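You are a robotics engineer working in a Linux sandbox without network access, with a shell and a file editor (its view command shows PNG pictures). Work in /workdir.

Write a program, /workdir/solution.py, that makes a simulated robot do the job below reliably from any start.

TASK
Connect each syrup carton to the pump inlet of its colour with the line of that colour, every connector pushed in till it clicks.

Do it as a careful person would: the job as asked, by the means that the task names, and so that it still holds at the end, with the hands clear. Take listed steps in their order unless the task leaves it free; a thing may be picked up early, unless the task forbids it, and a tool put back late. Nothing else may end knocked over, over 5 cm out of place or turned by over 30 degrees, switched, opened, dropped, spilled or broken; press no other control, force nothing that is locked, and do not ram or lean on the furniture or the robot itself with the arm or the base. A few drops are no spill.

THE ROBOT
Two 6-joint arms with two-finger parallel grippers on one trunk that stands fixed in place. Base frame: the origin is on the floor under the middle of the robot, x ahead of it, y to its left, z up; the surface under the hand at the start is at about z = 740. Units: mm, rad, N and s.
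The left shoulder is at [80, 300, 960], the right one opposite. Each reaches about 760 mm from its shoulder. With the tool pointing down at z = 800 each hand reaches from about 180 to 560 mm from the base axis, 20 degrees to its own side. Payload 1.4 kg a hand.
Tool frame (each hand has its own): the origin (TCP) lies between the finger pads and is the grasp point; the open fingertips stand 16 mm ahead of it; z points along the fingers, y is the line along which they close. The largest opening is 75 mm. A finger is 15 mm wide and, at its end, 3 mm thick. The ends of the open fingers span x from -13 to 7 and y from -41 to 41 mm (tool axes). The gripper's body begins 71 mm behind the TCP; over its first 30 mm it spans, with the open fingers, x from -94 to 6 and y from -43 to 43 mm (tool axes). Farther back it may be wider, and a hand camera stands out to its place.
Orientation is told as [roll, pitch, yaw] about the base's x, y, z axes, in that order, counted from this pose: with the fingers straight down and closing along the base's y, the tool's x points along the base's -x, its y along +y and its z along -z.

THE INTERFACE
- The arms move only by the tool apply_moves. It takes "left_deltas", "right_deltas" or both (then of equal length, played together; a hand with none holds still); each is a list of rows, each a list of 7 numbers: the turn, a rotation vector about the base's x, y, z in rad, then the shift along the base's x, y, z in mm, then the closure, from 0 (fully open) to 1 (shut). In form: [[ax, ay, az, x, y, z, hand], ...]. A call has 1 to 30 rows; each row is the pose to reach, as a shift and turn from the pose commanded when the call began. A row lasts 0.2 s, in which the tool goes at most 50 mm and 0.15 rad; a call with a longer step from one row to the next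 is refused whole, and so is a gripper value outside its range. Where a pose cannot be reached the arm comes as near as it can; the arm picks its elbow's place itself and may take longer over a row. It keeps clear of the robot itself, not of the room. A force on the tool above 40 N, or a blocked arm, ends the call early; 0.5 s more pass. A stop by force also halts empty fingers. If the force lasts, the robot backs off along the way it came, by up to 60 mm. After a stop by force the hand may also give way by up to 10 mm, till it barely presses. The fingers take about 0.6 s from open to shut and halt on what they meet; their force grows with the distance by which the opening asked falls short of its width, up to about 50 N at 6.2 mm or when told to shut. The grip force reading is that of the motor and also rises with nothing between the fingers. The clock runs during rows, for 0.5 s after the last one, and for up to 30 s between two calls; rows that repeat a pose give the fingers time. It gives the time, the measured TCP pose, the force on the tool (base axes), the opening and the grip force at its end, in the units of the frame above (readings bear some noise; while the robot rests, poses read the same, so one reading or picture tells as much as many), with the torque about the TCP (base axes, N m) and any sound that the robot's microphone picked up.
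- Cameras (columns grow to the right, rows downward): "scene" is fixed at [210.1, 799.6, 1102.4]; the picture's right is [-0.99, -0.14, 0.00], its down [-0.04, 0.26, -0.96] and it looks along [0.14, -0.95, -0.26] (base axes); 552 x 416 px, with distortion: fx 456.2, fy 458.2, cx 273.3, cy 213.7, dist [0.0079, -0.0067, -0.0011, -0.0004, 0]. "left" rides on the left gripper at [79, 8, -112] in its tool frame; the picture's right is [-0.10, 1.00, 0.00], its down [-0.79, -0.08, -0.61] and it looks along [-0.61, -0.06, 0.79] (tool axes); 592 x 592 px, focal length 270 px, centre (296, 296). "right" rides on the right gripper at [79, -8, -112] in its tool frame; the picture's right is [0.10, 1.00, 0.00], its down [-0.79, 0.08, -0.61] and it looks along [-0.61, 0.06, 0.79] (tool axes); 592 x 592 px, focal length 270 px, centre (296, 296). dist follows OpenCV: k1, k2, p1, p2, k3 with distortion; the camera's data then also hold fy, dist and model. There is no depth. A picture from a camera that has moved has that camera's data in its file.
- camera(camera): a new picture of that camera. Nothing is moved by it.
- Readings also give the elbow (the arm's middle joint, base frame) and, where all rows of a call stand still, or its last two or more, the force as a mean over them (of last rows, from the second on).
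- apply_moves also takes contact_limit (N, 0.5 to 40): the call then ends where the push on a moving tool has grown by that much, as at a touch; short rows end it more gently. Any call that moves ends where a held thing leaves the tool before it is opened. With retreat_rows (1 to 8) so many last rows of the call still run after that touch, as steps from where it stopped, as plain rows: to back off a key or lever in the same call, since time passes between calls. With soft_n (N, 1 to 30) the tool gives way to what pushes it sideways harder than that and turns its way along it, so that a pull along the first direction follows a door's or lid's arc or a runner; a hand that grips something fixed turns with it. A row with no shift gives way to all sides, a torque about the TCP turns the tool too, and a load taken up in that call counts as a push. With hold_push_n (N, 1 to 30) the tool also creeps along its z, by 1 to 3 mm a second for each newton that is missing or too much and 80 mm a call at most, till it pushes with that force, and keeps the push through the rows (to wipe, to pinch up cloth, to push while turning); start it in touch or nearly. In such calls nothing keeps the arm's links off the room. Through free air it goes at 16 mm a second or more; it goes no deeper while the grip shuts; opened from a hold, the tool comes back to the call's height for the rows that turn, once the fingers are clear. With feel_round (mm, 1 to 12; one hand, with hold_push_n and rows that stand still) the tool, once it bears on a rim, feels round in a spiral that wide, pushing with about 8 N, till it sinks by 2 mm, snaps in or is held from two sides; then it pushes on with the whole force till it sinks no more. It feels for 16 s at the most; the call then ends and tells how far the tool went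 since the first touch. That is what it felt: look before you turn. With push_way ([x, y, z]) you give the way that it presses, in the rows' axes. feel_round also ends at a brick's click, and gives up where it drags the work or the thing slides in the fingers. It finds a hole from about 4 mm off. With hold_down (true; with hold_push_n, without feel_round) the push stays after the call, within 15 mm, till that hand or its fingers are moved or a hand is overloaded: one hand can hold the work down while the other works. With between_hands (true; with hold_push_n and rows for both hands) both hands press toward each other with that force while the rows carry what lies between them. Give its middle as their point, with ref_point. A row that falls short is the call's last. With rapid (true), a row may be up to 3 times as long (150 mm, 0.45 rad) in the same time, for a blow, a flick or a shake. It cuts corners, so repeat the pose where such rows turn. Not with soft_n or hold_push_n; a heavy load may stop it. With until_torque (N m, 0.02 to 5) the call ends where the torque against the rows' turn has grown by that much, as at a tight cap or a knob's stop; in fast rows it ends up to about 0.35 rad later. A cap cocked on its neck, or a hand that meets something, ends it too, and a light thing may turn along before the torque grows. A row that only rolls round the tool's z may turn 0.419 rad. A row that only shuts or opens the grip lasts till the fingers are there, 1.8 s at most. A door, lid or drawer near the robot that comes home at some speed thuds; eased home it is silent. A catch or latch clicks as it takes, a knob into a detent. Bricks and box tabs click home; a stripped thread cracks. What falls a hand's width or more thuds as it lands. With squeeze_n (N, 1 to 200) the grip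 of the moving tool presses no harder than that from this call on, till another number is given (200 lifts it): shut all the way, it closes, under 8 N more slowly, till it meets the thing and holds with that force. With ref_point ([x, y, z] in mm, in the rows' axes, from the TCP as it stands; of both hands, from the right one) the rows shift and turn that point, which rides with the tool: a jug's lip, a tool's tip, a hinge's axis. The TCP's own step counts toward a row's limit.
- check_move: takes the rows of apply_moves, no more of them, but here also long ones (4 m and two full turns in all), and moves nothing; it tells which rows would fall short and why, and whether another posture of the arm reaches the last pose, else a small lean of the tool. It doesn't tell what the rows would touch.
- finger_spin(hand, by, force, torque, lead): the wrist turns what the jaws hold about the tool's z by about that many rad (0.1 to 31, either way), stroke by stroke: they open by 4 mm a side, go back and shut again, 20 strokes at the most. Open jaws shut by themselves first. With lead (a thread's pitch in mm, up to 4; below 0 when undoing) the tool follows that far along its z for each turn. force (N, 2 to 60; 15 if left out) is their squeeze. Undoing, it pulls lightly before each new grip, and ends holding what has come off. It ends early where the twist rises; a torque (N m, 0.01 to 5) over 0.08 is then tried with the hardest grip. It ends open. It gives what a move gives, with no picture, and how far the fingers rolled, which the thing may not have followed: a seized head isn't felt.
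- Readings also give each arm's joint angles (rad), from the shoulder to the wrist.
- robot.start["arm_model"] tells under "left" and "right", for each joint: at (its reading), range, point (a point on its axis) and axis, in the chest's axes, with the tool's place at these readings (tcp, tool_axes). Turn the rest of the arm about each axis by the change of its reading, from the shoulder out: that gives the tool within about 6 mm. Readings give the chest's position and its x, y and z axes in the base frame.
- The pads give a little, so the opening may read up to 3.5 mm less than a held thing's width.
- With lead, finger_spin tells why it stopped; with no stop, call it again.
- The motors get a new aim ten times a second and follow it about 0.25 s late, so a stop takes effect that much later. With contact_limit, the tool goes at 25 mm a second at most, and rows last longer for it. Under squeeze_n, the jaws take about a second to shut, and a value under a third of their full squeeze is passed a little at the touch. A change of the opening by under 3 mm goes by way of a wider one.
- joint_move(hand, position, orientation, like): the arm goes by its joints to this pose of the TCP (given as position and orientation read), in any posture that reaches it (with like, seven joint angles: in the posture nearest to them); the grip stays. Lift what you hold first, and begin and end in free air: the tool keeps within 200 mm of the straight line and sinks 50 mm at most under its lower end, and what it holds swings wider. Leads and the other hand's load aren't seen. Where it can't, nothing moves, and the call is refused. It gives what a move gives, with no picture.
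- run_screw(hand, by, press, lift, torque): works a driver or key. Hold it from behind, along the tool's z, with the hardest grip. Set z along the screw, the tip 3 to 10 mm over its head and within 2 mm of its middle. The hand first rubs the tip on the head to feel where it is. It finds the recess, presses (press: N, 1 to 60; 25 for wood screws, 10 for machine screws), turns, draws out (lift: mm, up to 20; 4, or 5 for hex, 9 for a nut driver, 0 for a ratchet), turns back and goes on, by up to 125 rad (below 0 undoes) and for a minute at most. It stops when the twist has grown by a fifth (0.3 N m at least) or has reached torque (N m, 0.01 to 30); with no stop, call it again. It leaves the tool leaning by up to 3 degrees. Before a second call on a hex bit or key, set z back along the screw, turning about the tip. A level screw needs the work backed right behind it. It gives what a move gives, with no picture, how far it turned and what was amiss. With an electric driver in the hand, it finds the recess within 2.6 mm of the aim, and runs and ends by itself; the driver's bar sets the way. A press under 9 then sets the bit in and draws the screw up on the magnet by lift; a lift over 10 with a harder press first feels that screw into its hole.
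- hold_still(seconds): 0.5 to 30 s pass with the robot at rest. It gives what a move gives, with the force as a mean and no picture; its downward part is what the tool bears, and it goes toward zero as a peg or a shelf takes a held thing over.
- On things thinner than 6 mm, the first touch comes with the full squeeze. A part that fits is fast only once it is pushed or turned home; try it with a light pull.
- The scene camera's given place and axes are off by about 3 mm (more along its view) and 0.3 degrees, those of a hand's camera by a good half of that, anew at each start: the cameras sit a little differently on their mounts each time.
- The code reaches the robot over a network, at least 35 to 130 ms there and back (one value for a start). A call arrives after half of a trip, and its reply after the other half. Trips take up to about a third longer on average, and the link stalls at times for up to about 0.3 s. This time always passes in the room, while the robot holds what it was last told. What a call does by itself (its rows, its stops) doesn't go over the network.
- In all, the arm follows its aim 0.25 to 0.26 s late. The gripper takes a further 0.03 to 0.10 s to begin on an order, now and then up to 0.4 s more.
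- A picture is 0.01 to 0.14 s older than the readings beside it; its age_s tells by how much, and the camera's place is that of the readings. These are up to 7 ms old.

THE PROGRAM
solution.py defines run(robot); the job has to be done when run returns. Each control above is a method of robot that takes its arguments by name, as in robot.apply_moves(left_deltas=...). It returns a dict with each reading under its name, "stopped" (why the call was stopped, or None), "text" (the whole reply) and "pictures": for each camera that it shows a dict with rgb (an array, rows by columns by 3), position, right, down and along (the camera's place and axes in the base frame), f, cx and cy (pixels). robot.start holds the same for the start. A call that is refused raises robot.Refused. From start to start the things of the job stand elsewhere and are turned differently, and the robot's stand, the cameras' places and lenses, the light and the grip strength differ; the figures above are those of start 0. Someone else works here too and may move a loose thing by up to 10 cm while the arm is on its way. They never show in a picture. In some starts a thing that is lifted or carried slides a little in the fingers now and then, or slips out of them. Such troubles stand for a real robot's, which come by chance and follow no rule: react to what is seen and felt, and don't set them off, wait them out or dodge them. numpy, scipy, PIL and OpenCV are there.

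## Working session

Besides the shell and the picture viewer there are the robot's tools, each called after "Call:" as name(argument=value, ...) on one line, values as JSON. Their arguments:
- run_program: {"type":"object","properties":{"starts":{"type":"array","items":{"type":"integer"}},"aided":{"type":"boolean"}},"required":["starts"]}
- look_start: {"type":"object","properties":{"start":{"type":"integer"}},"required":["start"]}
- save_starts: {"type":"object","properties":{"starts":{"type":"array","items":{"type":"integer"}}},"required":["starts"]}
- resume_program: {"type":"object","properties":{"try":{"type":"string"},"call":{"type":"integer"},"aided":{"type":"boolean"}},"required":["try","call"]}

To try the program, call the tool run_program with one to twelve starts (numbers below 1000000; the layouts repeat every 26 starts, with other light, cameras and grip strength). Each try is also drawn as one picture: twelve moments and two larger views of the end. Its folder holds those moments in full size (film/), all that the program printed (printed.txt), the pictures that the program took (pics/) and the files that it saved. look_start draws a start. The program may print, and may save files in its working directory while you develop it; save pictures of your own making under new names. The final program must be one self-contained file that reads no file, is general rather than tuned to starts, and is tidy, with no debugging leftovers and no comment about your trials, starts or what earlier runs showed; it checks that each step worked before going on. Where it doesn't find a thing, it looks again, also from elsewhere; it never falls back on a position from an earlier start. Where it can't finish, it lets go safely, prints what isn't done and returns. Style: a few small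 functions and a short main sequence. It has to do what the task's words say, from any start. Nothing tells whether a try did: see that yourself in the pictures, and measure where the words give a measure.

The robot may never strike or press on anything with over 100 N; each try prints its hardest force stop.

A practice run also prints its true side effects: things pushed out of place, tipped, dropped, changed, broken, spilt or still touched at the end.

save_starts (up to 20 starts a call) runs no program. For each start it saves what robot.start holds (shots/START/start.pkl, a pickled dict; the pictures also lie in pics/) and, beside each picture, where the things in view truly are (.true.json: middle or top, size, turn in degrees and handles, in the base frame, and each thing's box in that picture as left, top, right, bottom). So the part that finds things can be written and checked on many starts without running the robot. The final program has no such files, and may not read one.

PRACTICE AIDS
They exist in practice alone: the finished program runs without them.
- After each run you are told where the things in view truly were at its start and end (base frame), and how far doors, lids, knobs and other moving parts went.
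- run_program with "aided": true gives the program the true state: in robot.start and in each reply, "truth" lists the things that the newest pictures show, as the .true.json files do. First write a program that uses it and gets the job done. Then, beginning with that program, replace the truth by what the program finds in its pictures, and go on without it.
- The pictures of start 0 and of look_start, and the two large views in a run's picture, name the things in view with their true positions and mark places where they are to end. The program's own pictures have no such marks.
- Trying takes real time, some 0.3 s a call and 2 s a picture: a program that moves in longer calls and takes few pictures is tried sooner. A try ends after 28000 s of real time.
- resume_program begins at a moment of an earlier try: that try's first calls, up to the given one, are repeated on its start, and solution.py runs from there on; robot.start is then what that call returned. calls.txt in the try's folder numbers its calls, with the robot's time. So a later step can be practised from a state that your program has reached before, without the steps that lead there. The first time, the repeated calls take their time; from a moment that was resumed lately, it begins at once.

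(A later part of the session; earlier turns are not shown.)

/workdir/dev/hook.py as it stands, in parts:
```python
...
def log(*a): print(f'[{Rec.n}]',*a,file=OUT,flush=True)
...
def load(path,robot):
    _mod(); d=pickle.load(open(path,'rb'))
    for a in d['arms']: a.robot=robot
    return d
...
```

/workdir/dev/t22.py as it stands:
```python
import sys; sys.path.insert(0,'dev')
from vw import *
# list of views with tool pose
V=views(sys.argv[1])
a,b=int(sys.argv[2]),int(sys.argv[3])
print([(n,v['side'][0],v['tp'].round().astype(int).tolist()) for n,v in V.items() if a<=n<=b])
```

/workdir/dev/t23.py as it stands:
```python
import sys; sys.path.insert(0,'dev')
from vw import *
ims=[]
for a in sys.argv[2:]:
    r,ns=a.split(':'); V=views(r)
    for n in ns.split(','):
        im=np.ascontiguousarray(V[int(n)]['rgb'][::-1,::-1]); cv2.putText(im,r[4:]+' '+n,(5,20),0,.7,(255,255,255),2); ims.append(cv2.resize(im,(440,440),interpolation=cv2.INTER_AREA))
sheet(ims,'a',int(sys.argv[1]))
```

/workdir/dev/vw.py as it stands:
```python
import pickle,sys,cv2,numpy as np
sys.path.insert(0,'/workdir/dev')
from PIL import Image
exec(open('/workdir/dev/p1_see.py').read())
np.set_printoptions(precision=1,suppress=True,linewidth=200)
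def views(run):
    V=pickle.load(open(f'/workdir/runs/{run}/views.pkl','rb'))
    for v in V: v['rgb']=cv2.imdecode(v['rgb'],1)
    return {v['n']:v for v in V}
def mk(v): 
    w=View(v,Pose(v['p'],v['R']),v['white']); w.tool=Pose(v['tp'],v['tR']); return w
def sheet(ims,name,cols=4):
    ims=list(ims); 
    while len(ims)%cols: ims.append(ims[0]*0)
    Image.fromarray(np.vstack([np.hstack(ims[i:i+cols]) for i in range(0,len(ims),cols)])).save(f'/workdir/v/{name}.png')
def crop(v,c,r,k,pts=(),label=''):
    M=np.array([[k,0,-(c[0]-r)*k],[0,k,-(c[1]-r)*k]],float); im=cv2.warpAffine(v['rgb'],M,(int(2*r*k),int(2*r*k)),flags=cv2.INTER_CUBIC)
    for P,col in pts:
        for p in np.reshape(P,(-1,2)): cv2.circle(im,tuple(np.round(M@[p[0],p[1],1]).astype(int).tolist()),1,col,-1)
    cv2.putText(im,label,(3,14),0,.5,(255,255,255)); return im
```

```bash
cd /workdir; show(){ awk -F'[][]' -v a=$2 -v b=$3 '$2>=a && $2<=b' runs/$1/dev.txt | grep -vE "carry|found|settle" | cut -c1-${4:-190}; }; show 022_start34 259 297 130; echo; show 022_start36 84 108 130
```

```text
[259]   shut [ 6.8 -1.9  6.3 -0.9 -2.1 -0.6] t=412 p=[470.4 232.7 763.4] F=[-1.4 -0.5  6.2] op=15.1
[265]   held [-0.  -0.8 -1.6  0.  -0.9 -0. ] 0.78 ['yelp', 'redp']
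[268]   hole None [534.7  64.9 790. ] -0.0
[270]   held [ 0.   0.   0.2 -0.  -0.5  0. ] 0.85 ['yelp', 'redp']
[274]   hole [0. 0. 0.] [534.6  64.9 790. ] -0.0
[279]   at face [2.8 1.7 0.9]
[280]   at face [3.7 1.3 0.6]
[281]   push 19 [10.   2.7  5.5] [ 0.2 -0.6  0.6] [-6.6 -0.8  1.9]
[282]   push 27 [11.1  3.   6. ] [ 0.4 -0.6  0.4] [-13.8   2.7  -0.3]
[283]   >> apply_moves stopped in row 9 (left hand): the arm was blocked; the commanded pose is now the measured one []
[283]   push 30 [10.6  2.2  7.6] [ 0.5 -0.9 -0.5] [-3.   0.4 -3.4]
[284]   >> apply_moves stopped in row 9 (left hand): the force on the tool passed its limit at 40 N (the readings are from after t
[284]   push 33 [11.8  3.7  7.4] [-0.6  0.4  1.8] [ 2.1 -2.5 -4.3]
[285]   push 0 [9.3 2.6 4.9] [-0.2  1.   1. ] [-0.8 -1.4 -1.8]
[285] MISS ('red', 'pump') [([518.0, 324.0, 790.0], 4.0, 90), ([513.0, 58.0, 794.0], 0.0, 80)]
[286]   push -3 [ 5.8 -0.9  2.1] [-0.4  1.1  0.3] [ 6.5 -2.6 -0.4]
[287]   push -3 [ 5.5 -0.7  1.5] [-0.5  1.   0.3] [ 5.4  0.2 -0.7]
[288]   push -3 [ 5.  -1.7  1.5] [-0.5  1.   0.2] [ 5.7 -0.2  0.2]
[289]   push -3 [ 5.4 -1.   1.6] [-0.4  0.8  0.4] [5.8 1.1 0.1]
[289] REGRIP
[296] SETBACK the red connector slipped out of the left hand

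[86]   held [-0.  -0.2 -1.4  0.   0.9  0. ] 0.79 ['grec', 'redc']
[89]   hole [-0.  -0.7  0. ] [542.2 383.4 790. ] -0.0
[92]   at face [1.4 0.1 0.1]
[93]   at face [ 2.9 -0.9 -2.5]
[94]   push 19 [11.1 -0.4  5.5] [ 0.4 -1.1 -0.2] [-4.3  0.1  0.2]
[95]   >> apply_moves stopped in row 10 (left hand): the arm was blocked; the commanded pose is now the measured one []
[95]   push 27 [11.8 -0.4  6.7] [ 0.4 -1.2 -0.1] [ 1.8 -0.7 -1.9]
[96]   >> apply_moves stopped in row 9 (left hand): the arm was blocked; the commanded pose is now the measured one []
[96]   push 30 [13.2 -0.7  8.9] [ 0.6 -1.3 -0.7] [ 7.5  1.9 -6. ]
[97]   >> apply_moves stopped in row 9 (left hand): the arm was blocked; the commanded pose is now the measured one []
[97]   push 33 [11.8 -0.6  7.5] [ 0.9 -1.   1.3] [ 1.3  0.6 -3.8]
[98]   push 0 [10.4  1.9  6. ] [ 0.6 -0.6  1.4] [-5.4 -2.4 -1.9]
[98] MISS ('red', 'carton') [([514.0, 384.0, 795.0], 2.0, 77), ([468.0, 277.0, 750.0], -17.0, 87)]
[99]   push -3 [8.2 1.8 4.4] [ 0.  -0.   1.1] [ 3.6 -1.5 -1.8]
[100]   push -3 [7.8 1.7 4.1] [-0.1  0.1  0.9] [ 3.9 -1.7 -0.6]
[101]   push -3 [7.7 1.9 4.1] [-0.   0.1  0.9] [ 4.5 -0.7  0.5]
[102]   push -3 [7.8 1.7 4.1] [-0.1  0.1  0.9] [ 5.3 -0.6 -0.4]
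[102] REGRIP
[107] SETBACK the red connector slipped out of the left hand
```

```bash
cd /workdir; cat > dev/t25.py <<'E'
# per push attempt: grip error, read tip at face / after pushes, true tilt+z
import sys,pickle,re,glob,numpy as np
for d in sorted(glob.glob(f'runs/{sys.argv[1]}_*')):
    L={n:r for n,_,_,r in pickle.load(open(d+'/log.pkl','rb'))}
    out=None
    for line in open(d+'/dev.txt'):
        m=re.match(r'\[(\d+)\]\s+(.*)',line)
        if not m: continue
        n,t=int(m.group(1)),m.group(2)
        vec=lambda k=0: np.array(re.findall(r'\[([^\]]*)\]',t)[k].split(),float)
        if t.startswith('fetch'): key=re.findall(r"'(\w+)'",t); side=t.split(') ')[1][0]
        if t.startswith('shut'): g=vec()
        def true():
            c=[c for c in L[n].get('truth') or [] if c['name']==key[0]+' connector']
            if not c: return '?'
            p=np.array(L[n][{'l':'left','r':'right'}[side]+'_position']); c=min(c,key=lambda c:np.linalg.norm(c['centre']-p))
            return f"{c['centre'][0]%50:.0f}/{c['centre'][2]-790:.0f}/{c['tilt']}"
        if t.startswith('at face'): out=f"{d[-2:]} {n} {key[0][0]}{key[1][0]}{side} g{g[0]:.0f},{g[2]:.0f} face {vec()[2]:.0f} {true()}"
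        if t.startswith('push') and out and int(t.split()[1])>0: out+=f" |{t.split()[1]}: {vec()[0]:.0f},{vec()[2]:.0f} {true()}"
        if t.startswith(('MISS','PLUGGED')) and out: print(out,t[:4]); out=None
E
python3 dev/t25.py 022 | cut -c1-150
```

```text
27 50 ycr g-1,-0 face -1 8/0/90 |19: 12,0 12/0/90 |27: 11,1 12/0/90 MISS
27 96 rcl g-0,-2 face -1 8/0/90 |19: 10,3 13/0/91 |27: 15,3 18/0/91 PLUG
27 166 gcl g-0,-2 face -0 6/1/90 |19: 7,3 11/0/90 |27: 12,2 15/0/90 |30: 16,3 19/0/90 PLUG
27 183 gcl g-0,-2 face -0 19/0/90 |19: 5,2 19/0/90 |27: 10,1 19/0/90 |30: 18,4 19/0/90 PLUG
27 207 opr g-1,0 face 2 6/1/90 |19: 2,2 7/1/90 |27: 10,4 14/1/88 |30: 15,5 18/1/88 PLUG
27 237 gpl g-1,-2 face -1 7/0/90 |19: 6,2 12/0/90 |27: 12,1 18/0/91 PLUG
27 266 rpl g-1,-2 face -0 7/0/90 |19: 7,2 13/0/91 |27: 12,1 18/0/91 PLUG
27 304 ypr g6,3 face 5 6/5/90 |19: 1,6 6/5/90 |27: 1,7 5/5/90 MISS
27 346 ypr g4,2 face -3 6/-3/88 |19: 0,-2 6/-3/88 |27: -1,-1 5/-3/89 MISS
27 362 ypr g4,2 face -1 8/0/90 |19: 6,-0 12/0/91 |27: 12,0 18/0/91 PLUG
28 33 ycr g-3,-0 face -1 8/0/89 |19: 10,2 12/0/90 |27: 13,3 15/1/88 |30: 16,3 18/1/88 PLUG
28 66 rcl g-1,-2 face -1 7/0/90 |19: 5,1 11/0/91 |27: 7,-0 14/0/91 |30: 13,2 19/0/91 PLUG
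28 116 ocr g-2,-0 face -2 7/0/91 |19: 10,1 12/-1/92 |27: 12,1 14/0/91 |30: 17,2 19/0/90 PLUG
28 135 ocr g-2,-0 face -1 18/0/90 |19: 7,1 18/0/90 |27: 10,1 18/0/90 |30: 14,0 18/0/90 PLUG
28 162 opr g-4,0 face -0 8/0/90 |19: 8,3 13/0/89 |27: 13,4 18/1/88 PLUG
28 185 gpl g1,-1 face -0 8/0/90 |19: 6,1 13/0/91 |27: 12,2 18/0/91 PLUG
28 220 rpl g3,2 face -0 8/0/90 |19: 8,1 14/0/91 |27: 13,2 18/0/91 PLUG
28 276 ypr g9,9 face -3 5/-5/84 |19: -8,-2 6/-7/86 |27: -8,-3 6/-7/86 MISS
28 294 ypr g9,9 face -9 5/-15/85 |19: -8,-8 6/-15/85 |27: -8,-8 6/-16/85 MISS
28 309 ypr g9,9 face -5 5/-11/86 |19: -8,-4 6/-12/86 |27: -8,-4 6/-12/86 MISS
28 324 ypr g9,9 face -6 5/-12/85 |19: -8,-5 6/-14/88 |27: -8,-5 6/-14/88 MISS
28 340 ypr g9,9 face -11 5/-16/87 |19: -8,-11 6/-18/89 |27: -8,-10 6/-18/89 MISS
28 358 ypr g9,9 face 3 10/-1/92 |19: 2,7 16/1/87 |27: 4,9 18/2/85 PLUG
32 49 ycr g-1,-1 face -1 7/0/89 |19: 10,2 13/0/90 |27: 15,2 18/0/90 PLUG
32 92 rcl g-0,-1 face 0 8/0/90 |19: 8,2 12/0/91 |27: 12,2 15/0/91 |30: 14,3 17/0/91 PLUG
32 149 gcl g-0,-1 face -2 7/0/90 |19: 12,1 14/0/91 |27: 17,1 19/0/91 PLUG
32 166 gcl g-0,-1 face -0 19/0/91 |19: 9,2 19/0/91 |27: 13,2 19/0/91 |30: 16,2 19/0/91 PLUG
32 193 opr g-2,-2 face -0 7/0/90 |19: 8,2 14/-1/91 |27: 13,2 18/0/91 PLUG
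32 216 gpl g-2,-2 face -0 9/0/89 |19: 10,2 14/0/90 |27: 15,2 19/0/90 PLUG
32 260 rpl g2,1 face 4 5/4/90 |19: 3,6 6/4/90 |27: 2,5 6/4/90 MISS
32 275 rpl g2,1 face -0 9/0/90 |19: 10,2 13/0/90 |27: 15,2 18/0/91 PLUG
32 309 ypr g6,4 face 0 7/0/90 |19: 10,2 14/0/91 |27: 16,2 18/0/90 PLUG
33 36 ycr g-2,-2 face -1 8/0/90 |19: 11,3 13/1/88 |27: 13,5 15/2/86 |30: 16,6 17/2/86 |33: 17,6 19/2/85 PLUG
33 71 rcl g-1,-2 face -0 7/0/90 |19: 6,2 12/0/90 |27: 12,5 18/1/87 PLUG
33 144 ocr g2,-1 face 0 5/1/90 |19: 5,5 7/3/90 |27: 4,4 7/3/90 MISS
33 159 ocr g2,-1 face -2 8/-1/90 |19: 12,1 14/-1/91 |27: 16,2 19/0/91 PLUG
33 178 ocr g2,-1 face -1 19/0/91 |19: 14,2 19/0/91 |27: 19,2 19/0/91 PLUG
33 201 opr g1,-0 face -1 7/0/90 |19: 7,2 13/0/90 |27: 12,2 19/0/89 PLUG
33 225 gpl g-1,-3 face -1 8/0/89 |19: 8,1 14/0/90 |27: 13,2 18/0/89 PLUG
33 296 ypr g3,1 face -1 8/0/90 |19: 6,2 14/0/91 |27: 10,2 18/0/90 PLUG
34 45 ycr g-1,-1 face -2 8/0/90 |19: 9,1 12/0/91 |27: 11,2 14/0/91 |30: 16,2 19/0/91 PLUG
34 91 rcl g-2,-1 face -2 8/0/89 |19: 9,1 13/0/90 |27: 14,4 18/1/87 PLUG
34 140 ocr g-2,-0 face 0 6/2/90 |19: 4,4 7/3/91 |27: 4,3 7/3/91 MISS
34 155 ocr g-2,-0 face -1 8/-1/90 |19: 8,2 11/0/91 |27: 12,2 15/0/91 |30: 16,2 19/0/91 PLUG
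34 173 ocr g-2,-0 face 1 19/0/91 |19: 8,3 19/0/91 |27: 12,4 19/0/91 PLUG
34 198 gpl g-0,-1 face -1 9/0/89 |19: 8,2 13/0/90 |27: 13,3 18/1/88 PLUG
34 224 opr g-5,-1 face -1 8/0/90 |19: 5,1 14/0/91 |27: 10,3 18/0/89 PLUG
34 280 rpl g7,6 face 1 9/1/88 |19: 10,6 13/4/81 |27: 11,6 13/4/80 |30: 11,8 14/4/79 |33: 12,7 14/5/78 MISS
34 342 ypr g4,5 face 1 6/1/90 |19: 10,2 14/0/90 |27: 14,2 18/0/89 PLUG
35 64 ycr g-1,-2 face -2 7/0/90 |19: 10,1 12/0/91 |27: 12,2 14/0/91 |30: 15,2 17/0/91 PLUG
35 110 rcl g-1,-0 face 0 7/0/90 |19: 4,1 9/0/90 |27: 6,2 11/0/90 MISS
35 185 ocr g-0,-2 face 1 6/2/90 |19: 3,3 7/2/90 |27: 3,3 7/2/90 MISS
35 200 ocr g-0,-2 face -0 13/0/90 |19: 12,2 15/0/90 |27: 15,1 20/0/90 PLUG
35 215 ocr g-0,-2 face 1 20/0/90 |19: 7,3 20/0/90 |27: 11,5 20/0/90 |30: 14,5 20/0/90 PLUG
35 238 opr g2,1 face -1 8/0/90 |19: 7,2 12/0/91 |27: 9,2 14/0/90 |30: 13,2 19/0/90 PLUG
35 261 gpl g1,-0 face -0 7/0/90 |19: 8,2 13/0/91 |27: 13,1 18/0/91 PLUG
35 328 rpr g1,2 face 0 7/0/89 |19: 11,2 13/0/90 |27: 17,2 19/0/90 PLUG
35 359 ypr g5,4 face 0 8/0/90 |19: 8,2 13/0/91 |27: 14,2 19/0/91 PLUG
36 52 ycr g-0,-1 face -2 9/0/90 |19: 9,1 13/0/90 |27: 11,3 16/1/89 |30: 14,3 19/1/89 PLUG
36 93 rcl g1,5 face -2 7/0/90 |19: 11,6 13/4/81 |27: 12,7 14/5/79 |30: 13,9 14/5/77 |33: 12,8 14/5/77 MISS
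36 142 rcl g-0,-1 face -0 9/0/90 |19: 9,1 14/0/91 |27: 14,2 19/0/91 PLUG
36 197 gcl g-0,-1 face -1 9/0/90 |19: 12,2 14/0/91 |27: 17,1 19/0/91 PLUG
36 214 gcl g-0,-1 face 1 19/0/91 |19: 14,2 19/0/91 |27: 16,2 19/0/91 |30: 20,4 19/0/91 PLUG
36 237 gpl g-2,-2 face -0 8/0/89 |19: 7,2 12/0/90 |27: 10,2 14/0/90 |30: 13,2 18/0/90 PLUG
36 261 opr g0,-2 face -0 8/0/89 |19: 10,2 13/0/90 |27: 14,1 18/0/90 PLUG
36 310 rpl g-1,5 face -1 8/0/90 |19: 11,4 13/2/85 |27: 14,5 15/3/83 |30: 14,5 16/3/83 |33: 16,6 16/3/82 MISS
36 354 ypr g4,2 face 2 7/1/89 |19: 11,2 14/0/89 |27: 17,2 18/0/90 PLUG
38 49 ycr g-2,0 face -2 7/0/90 |19: 11,1 13/-1/92 |27: 13,1 15/-1/92 |30: 17,1 19/0/91 PLUG
38 80 rcl g0,0 face -2 6/1/90 |19: 4,1 7/1/90 |27: 2,0 7/1/90 MISS
38 96 rcl g0,0 face -2 9/0/90 |19: 11,-0 15/0/91 |27: 15,0 19/0/91 PLUG
38 155 gcl g-2,-3 face -0 9/0/89 |19: 10,2 15/0/90 |27: 15,2 19/0/90 PLUG
38 172 gcl g-2,-3 face -1 19/0/90 |19: 6,2 19/0/90 |27: 11,2 19/0/90 |30: 14,1 19/0/90 PLUG
38 197 opr g-2,-0 face -0 7/0/91 |19: 6,2 12/-1/91 |27: 13,3 18/-1/92 PLUG
38 222 gpl g-3,-4 face -2 7/0/90 |19: 8,1 14/0/91 |27: 13,-0 18/0/91 PLUG
38 342 ypr g7,7 face 1 6/1/89 |19: 6,2 13/0/90 |27: 12,3 18/0/90 PLUG
38 440 gcl g-2,-4 face 1 8/0/90 |19: 4,2 10/1/89 |27: 7,3 13/0/89 |30: 10,4 16/0/89 PLUG
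41 52 ycr g-2,-2 face -1 9/0/89 |19: 13,2 14/0/90 |27: 18,2 20/0/91 PLUG
41 87 rcl g-2,-2 face -1 8/0/90 |19: 9,2 12/0/91 |27: 12,3 15/0/91 |30: 15,2 19/0/91 PLUG
41 157 gcl g0,-3 face -0 9/0/89 |19: 11,3 14/0/90 |27: 16,3 19/0/90 PLUG
41 174 gcl g0,-3 face -2 19/0/90 |19: 8,1 19/0/90 |27: 15,2 19/0/90 PLUG
41 199 opr g-1,-2 face -0 7/0/90 |19: 8,2 13/0/90 |27: 14,3 18/0/90 PLUG
41 225 gpl g-2,-3 face 0 7/0/90 |19: 8,3 13/0/91 |27: 13,3 18/0/91 PLUG
41 287 rpl g2,-1 face -0 9/0/90 |19: 10,1 14/0/90 |27: 15,1 18/0/91 PLUG
41 314 ypr g6,8 face 2 9/1/88 |19: 3,4 14/1/87 |27: 8,5 18/1/87 PLUG
45 65 ycr g-1,-1 face -2 9/0/89 |19: 9,1 14/0/90 |27: 15,2 20/0/89 PLUG
45 119 rcl g-2,3 face -2 7/0/91 |19: 6,1 12/0/91 |27: 8,1 14/0/91 |30: 11,2 17/0/90 PLUG
45 164 ocr g-1,-1 face -1 7/0/89 |19: 6,2 10/0/89 |27: 10,5 14/2/86 |30: 12,5 16/2/86 |33: 13,6 17/2/85 PLUG
45 187 ocr g-1,-1 face -0 16/0/89 |19: 10,2 16/0/89 |27: 16,1 16/0/89 PLUG
45 212 opr g-1,-1 face -1 8/0/91 |19: 6,1 13/-1/92 |27: 12,3 19/0/90 PLUG
45 237 gpr g0,-2 face -1 9/0/89 |19: 13,1 14/0/90 |27: 18,0 19/0/90 PLUG
45 297 rpr g1,-2 face -1 6/0/90 |19: 4,1 6/0/90 |27: 4,1 6/0/90 MISS
45 310 rpr g1,-2 face -3 4/-2/90 |19: 10,0 12/0/91 |27: 15,0 18/0/91 PLUG
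45 342 ypr g7,4 face -2 8/0/90 |19: 5,1 13/0/91 |27: 11,1 19/0/90 PLUG
46 50 ycr g-3,-3 face 0 8/0/90 |19: 10,2 12/0/91 |27: 13,2 15/0/90 |30: 17,2 20/0/91 PLUG
46 81 rcl g0,0 face 0 8/0/90 |19: 9,3 12/0/91 |27: 12,3 14/0/91 |30: 16,4 19/0/91 PLUG
46 138 gcr g-2,-4 face -0 6/0/90 |19: 10,0 14/0/91 |27: 16,2 19/0/91 PLUG
46 160 ocr g-0,-2 face -1 6/0/90 |19: 6,2 10/0/90 |27: 11,4 15/1/88 |30: 16,6 19/1/87 PLUG
46 185 opr g-1,-3 face -1 9/0/90 |19: 9,3 14/0/91 |27: 14,2 19/0/91 PLUG
46 210 gpl g-2,-1 face -1 8/0/90 |19: 10,2 14/0/90 |27: 14,2 18/0/91 PLUG
46 263 rpl g6,8 face 1 6/2/90 |19: 11,3 13/1/87 |27: 16,2 18/1/87 PLUG
46 296 ypr g5,3 face -1 9/0/90 |19: 4,2 14/0/91 |27: 10,3 18/0/90 PLUG
51 42 ycr g-2,-2 face -1 9/0/89 |19: 9,2 13/0/90 |27: 12,2 16/0/90 |30: 16,3 19/0/90 PLUG
51 73 rcl g-1,-1 face -2 9/0/89 |19: 8,1 13/0/90 |27: 10,2 15/0/90 |30: 14,2 19/0/90 PLUG
51 284 gcl g2,0 face -1 8/0/90 |19: 10,1 13/0/91 |27: 16,1 18/0/91 PLUG
51 302 gcl g2,0 face -1 18/0/91 |19: 9,3 18/0/91 |27: 11,2 18/0/91 |30: 13,3 18/0/91 PLUG
51 325 opr g-1,-2 face -1 7/0/90 |19: 8,2 13/0/91 |27: 13,1 18/0/91 PLUG
51 350 gpl g-0,-1 face 0 8/0/89 |19: 7,2 14/0/90 |27: 12,3 18/0/90 PLUG
51 380 rpl g-0,-2 face -0 8/0/89 |19: 11,2 14/0/90 |27: 16,1 18/0/90 PLUG
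51 459 ypr g-3,-4 face 0 7/0/90 |19: 8,2 13/0/91 |27: 13,2 18/0/91 PLUG
```

```bash
cd /workdir; show(){ awk -F'[][]' -v a=$2 -v b=$3 '$2>=a && $2<=b' runs/$1/dev.txt | grep -vE "carry" | cut -c1-${4:-190}; }; show 022_start45 70 108 150; python3 dev/t22.py 022_start45 70 108; python3 dev/t22.py 022_start36 60 90;show 022_start36 70 81 150
```

```text
[70] PLUGGED ('yellow', 'carton') True 107.5 [([470.0, -419.0, 790.0], 0.0, 89), ([407.0, -304.0, 749.0], 27.0, 90)]
[72]   found yellow [([403.0, -308.0], 26, 0.97)]
[72] aside ('yellow', 'carton') [ -75.7 -185.2] 26
[75]   found red [([385.0, 141.0], -13, 1.0), ([366.0, 58.0], -14, 0.86)]
[75] outer ('red', 'carton') [(array([-112.7,  180.7]), -14), (array([-93.5, 263.6]), -13)]
[78]   squared [ 1.  -0.9  4.3 -0.  -0.6  1.4] t=121 p=[458.6 187.2 809.3] F=[-13.7  -0.8   6.3] op=55.9
[81] square ('red', 'carton') [ -1.  185.2] 2.5 -> [  0.4 187.6] 1.0 [([552.0, 190.0, 820.0], 1.0)]
[81] fetch ('red', 'carton') left 0.84 True [-93.4 263.4 747.9] -13
[83]   prefit [ 0.7 -0.5 -0.2] -1 0.73
[84]    settle [ 1.8 -2.   2.7 -0.5 -0.6 -0.1]
[85]    settle [ 0.9 -0.6  1.4 -0.2 -0.2  0. ]
[88]   >> apply_moves stopped in row 1 (left hand): the force on the tool passed its limit at 40 N (the readings are from after the stop); the command
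[88]   shut [-1.  -0.4  4.3 -0.5 -0.7 -0.3] t=133 p=[369.3 144.1 761.4] F=[0.2 0.4 0.3] op=21.8
[90] SETBACK the red connector was not gripped
[92]   found red [([386.0, 143.0], -12, 0.97), ([366.0, 59.0], -14, 0.95)]
[92] outer ('red', 'carton') [(array([-112.8,  180.9]), -14), (array([-92.4, 264.9]), -12)]
[92] fetch ('red', 'carton') left 0.84 True [-92.4 264.9 747.8] -12
[94]   prefit [ 2.1 -0.6 -0.5] -1 0.71
[95]    settle [ 0.8  0.   1.7 -0.2 -0.3  0.5]
[98]   >> apply_moves stopped in row 1 (left hand): the force on the tool passed its limit at 40 N (the readings are from after the stop); the command
[98]   shut [-0.8 -1.9  3.4 -0.5 -0.5 -0.7] t=146 p=[371.8 143.7 760.5] F=[ 1.2 -0.1  0.1] op=27.8
[100] SETBACK the red connector was not gripped
[102]   found red [([387.0, 143.0], -13, 0.81), ([366.0, 59.0], -14, 0.97)]
[102] outer ('red', 'carton') [(array([-112.9,  181. ]), -14), (array([-91.4, 265.8]), -13)]
[102] fetch ('red', 'carton') left 0.84 True [-91.4 265.8 747.9] -13
[104]   prefit [ 1.1 -0.3 -0.2] -1 0.69
[105]    settle [ 1.8 -0.9  1.2 -0.2 -0.3 -0. ]
[108]   shut [-1.5 -1.4  2.8 -0.7 -0.6 -0.1] t=158 p=[371.3 145.5 759.9] F=[-2.   0.6  8.3] op=15.5
[(72, 'r', [352, -331, 892]), (75, 'l', [348, 114, 890]), (81, 'l', [367, 188, 870]), (83, 'l', [371, 147, 813]), (92, 'l', [348, 103, 889]), (94, 'l', [366, 147, 812]), (102, 'l', [348, 103, 889]), (104, 'l', [369, 147, 814])]
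[(60, 'r', [419, -123, 893]), (62, 'r', [425, -87, 815]), (76, 'l', [414, 310, 890]), (78, 'l', [479, 404, 816]), (86, 'l', [460, 427, 839]), (89, 'l', [469, 380, 790])]
[76]   found red [([452.0, 317.0], -30, 0.97), ([494.0, 390.0], -29, 1.0)]
[76] outer ('red', 'carton') [(array([-91.3, 239.6]), -30), (array([-48.7, 312.2]), -29)]
[76] fetch ('red', 'carton') left 0.84 True [-48.7 312.2 748.2] -29
[78]   prefit [ 2.1 -1.1 -1.1] -2 1.0
[79]    settle [ 3.   2.8  3.2  0.7 -0.7  0.1]
[80]    settle [ 1.   0.8  0.9  0.4 -0.3 -0.2]
```

```bash
cd /workdir; python3 dev/t23.py 4 022_start45:75,83,94 022_start36:76,78 022_start41:238 022_start36:271,273; python3 - <<'E'
import json,glob
for s in (0,10,19):
    for f in glob.glob(f'/workdir/shots/{s}/pics/*scene.true.json'):
        for t in json.load(open(f)) if isinstance(json.load(open(f)),list) else json.load(open(f)).get('things',[]):
            if any(k in t['name'] for k in ('caddy','valve','pump','tray')): print(s,t['name'],t.get('centre'),t.get('size'),t.get('yaw'))
E
```

```text
0 napkin caddy [417.0, 482.0, 758.0] [222.0, 350.0, 36.0] -90.0
10 valve piston [427.0, -422.0, 768.0] [17.0, 17.0, 48.0] 90.0
10 valve sleeve [322.0, -422.0, 760.0] [20.0, 20.0, 40.0] 90.0
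10 valve piston [427.0, -477.0, 768.0] [17.0, 17.0, 48.0] 90.0
19 napkin caddy [417.0, 382.0, 758.0] [222.0, 350.0, 36.0] -90.0
```

View /workdir/v/a.png

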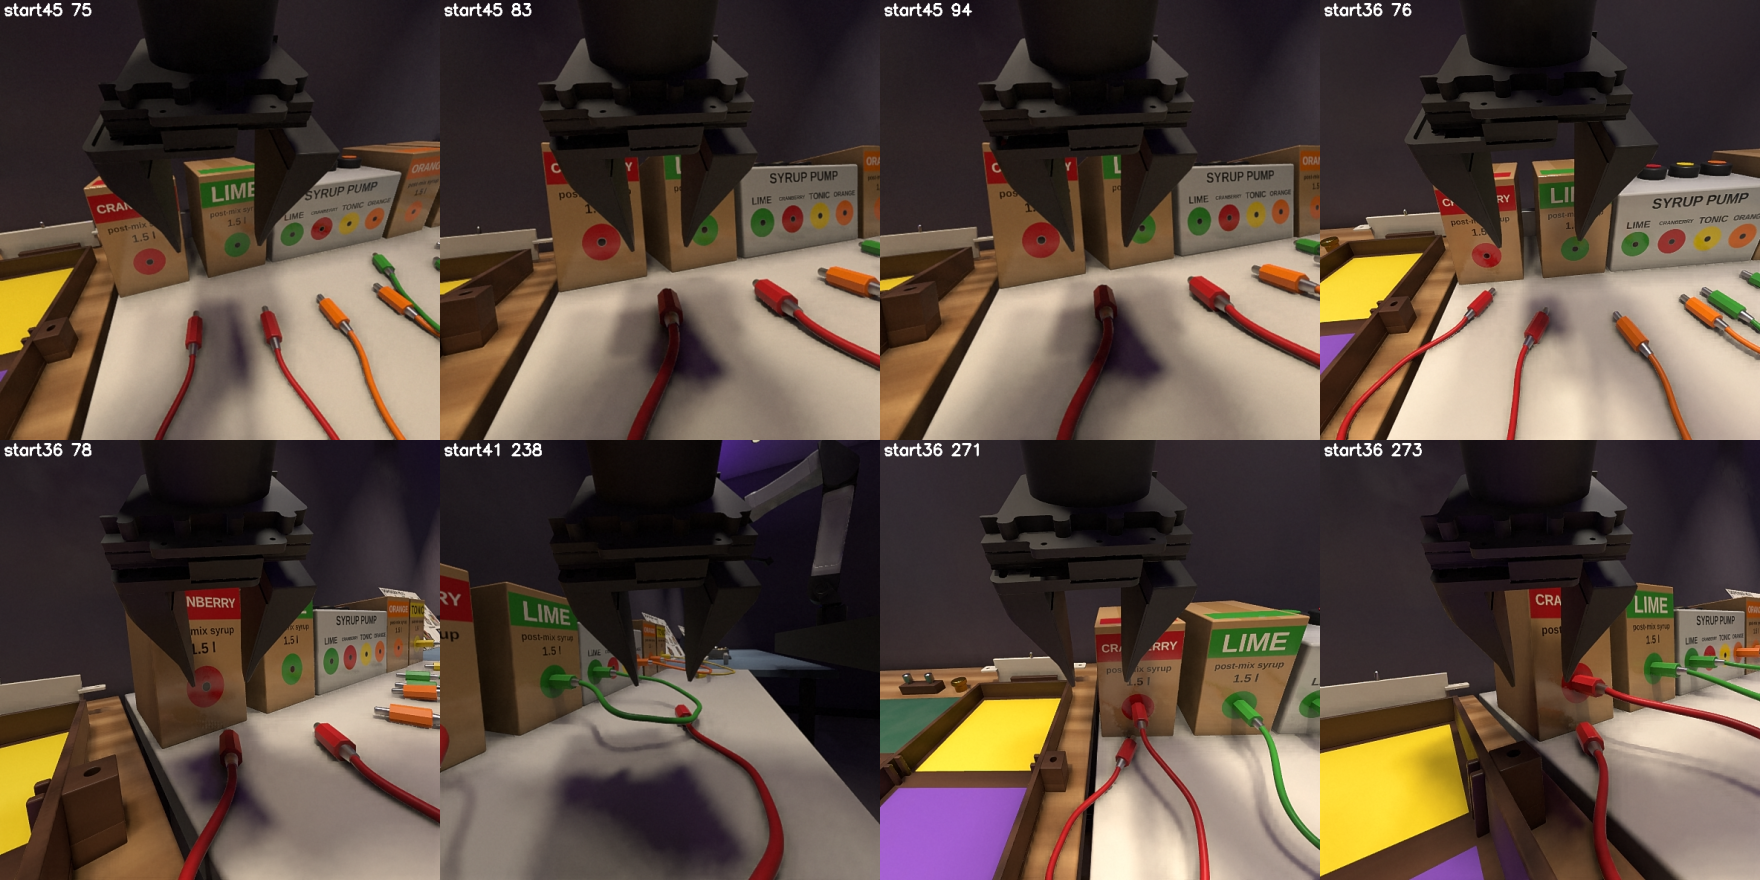

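```bash
cd /workdir; cat > dev/t26.py <<'E'
import sys,re,glob,numpy as np
rows=[]
for d in sorted(sum((glob.glob(f'runs/{r}_*') for r in sys.argv[1:]),[])):
    seq=None
    for line in open(d+'/dev.txt'):
        t=line.split('] ',1)[-1].strip()
        vec=lambda k=0: np.array(re.findall(r'\[([^\]]*)\]',t)[k].split(),float)
        if t.startswith('hole ['): seq=[]; face=None
        elif t.startswith('settle') and seq is not None: seq.append(vec()[:3])
        elif t.startswith('at face') and seq is not None: face=vec()
        elif t.startswith(('MISS','PLUGGED','SETBACK')) and seq: 
            if face is not None: rows.append((t[:4],seq,face))
            seq=None
print(len(rows))
for k in range(4):
    m=np.array([np.hypot(*s[k][1:]) for _,s,_ in rows if len(s)>k]); print(k,len(m),np.percentile(m,[25,50,75,90]).round(1))
for lo,hi in ((0,1),(1,1.5),(1.5,2),(2,3),(3,9)):
    r=[o for o,s,_ in rows if lo<=np.hypot(*s[-1][1:])<hi]; print(lo,hi,len(r),r.count('MISS'))
print([(s[-1][1:].tolist(),f[1:].tolist()) for o,s,f in rows if o=='MISS'])
E
python3 dev/t26.py 022
```

```text
109
0 109 [0.8 1.3 1.6 2.6]
1 73 [0.6 1.  1.6 2.1]
2 40 [0.6 1.1 1.9 3.2]
3 21 [1.2 1.9 2.4 3.3]
0 1 89 10
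1 1.5 7 1
1.5 2 4 1
2 3 5 4
3 9 4 2
[([1.8, 1.6], [-0.6, -1.2]), ([-0.4, -2.0], [-0.7, 5.0]), ([-0.4, -0.4], [-1.7, -3.1]), ([-1.6, -3.5], [-2.3, -3.4]), ([0.3, -0.1], [-1.0, -8.8]), ([-0.1, -1.9], [-2.4, -4.9]), ([-1.7, -3.0], [-0.6, -5.7]), ([-0.7, -2.2], [-2.0, -11.3]), ([0.1, -2.9], [0.3, 3.7]), ([0.9, 0.2], [1.4, 0.4]), ([-0.9, 0.1], [-3.0, 0.4]), ([1.3, 0.3], [1.3, 0.6]), ([0.2, -0.1], [0.6, 0.2]), ([0.6, -0.1], [-0.5, 0.6]), ([0.1, -0.3], [-0.9, -2.5]), ([0.8, 0.5], [0.2, -0.8]), ([-0.1, 0.2], [1.6, -1.5]), ([-0.2, -0.4], [0.8, -1.1])]
```

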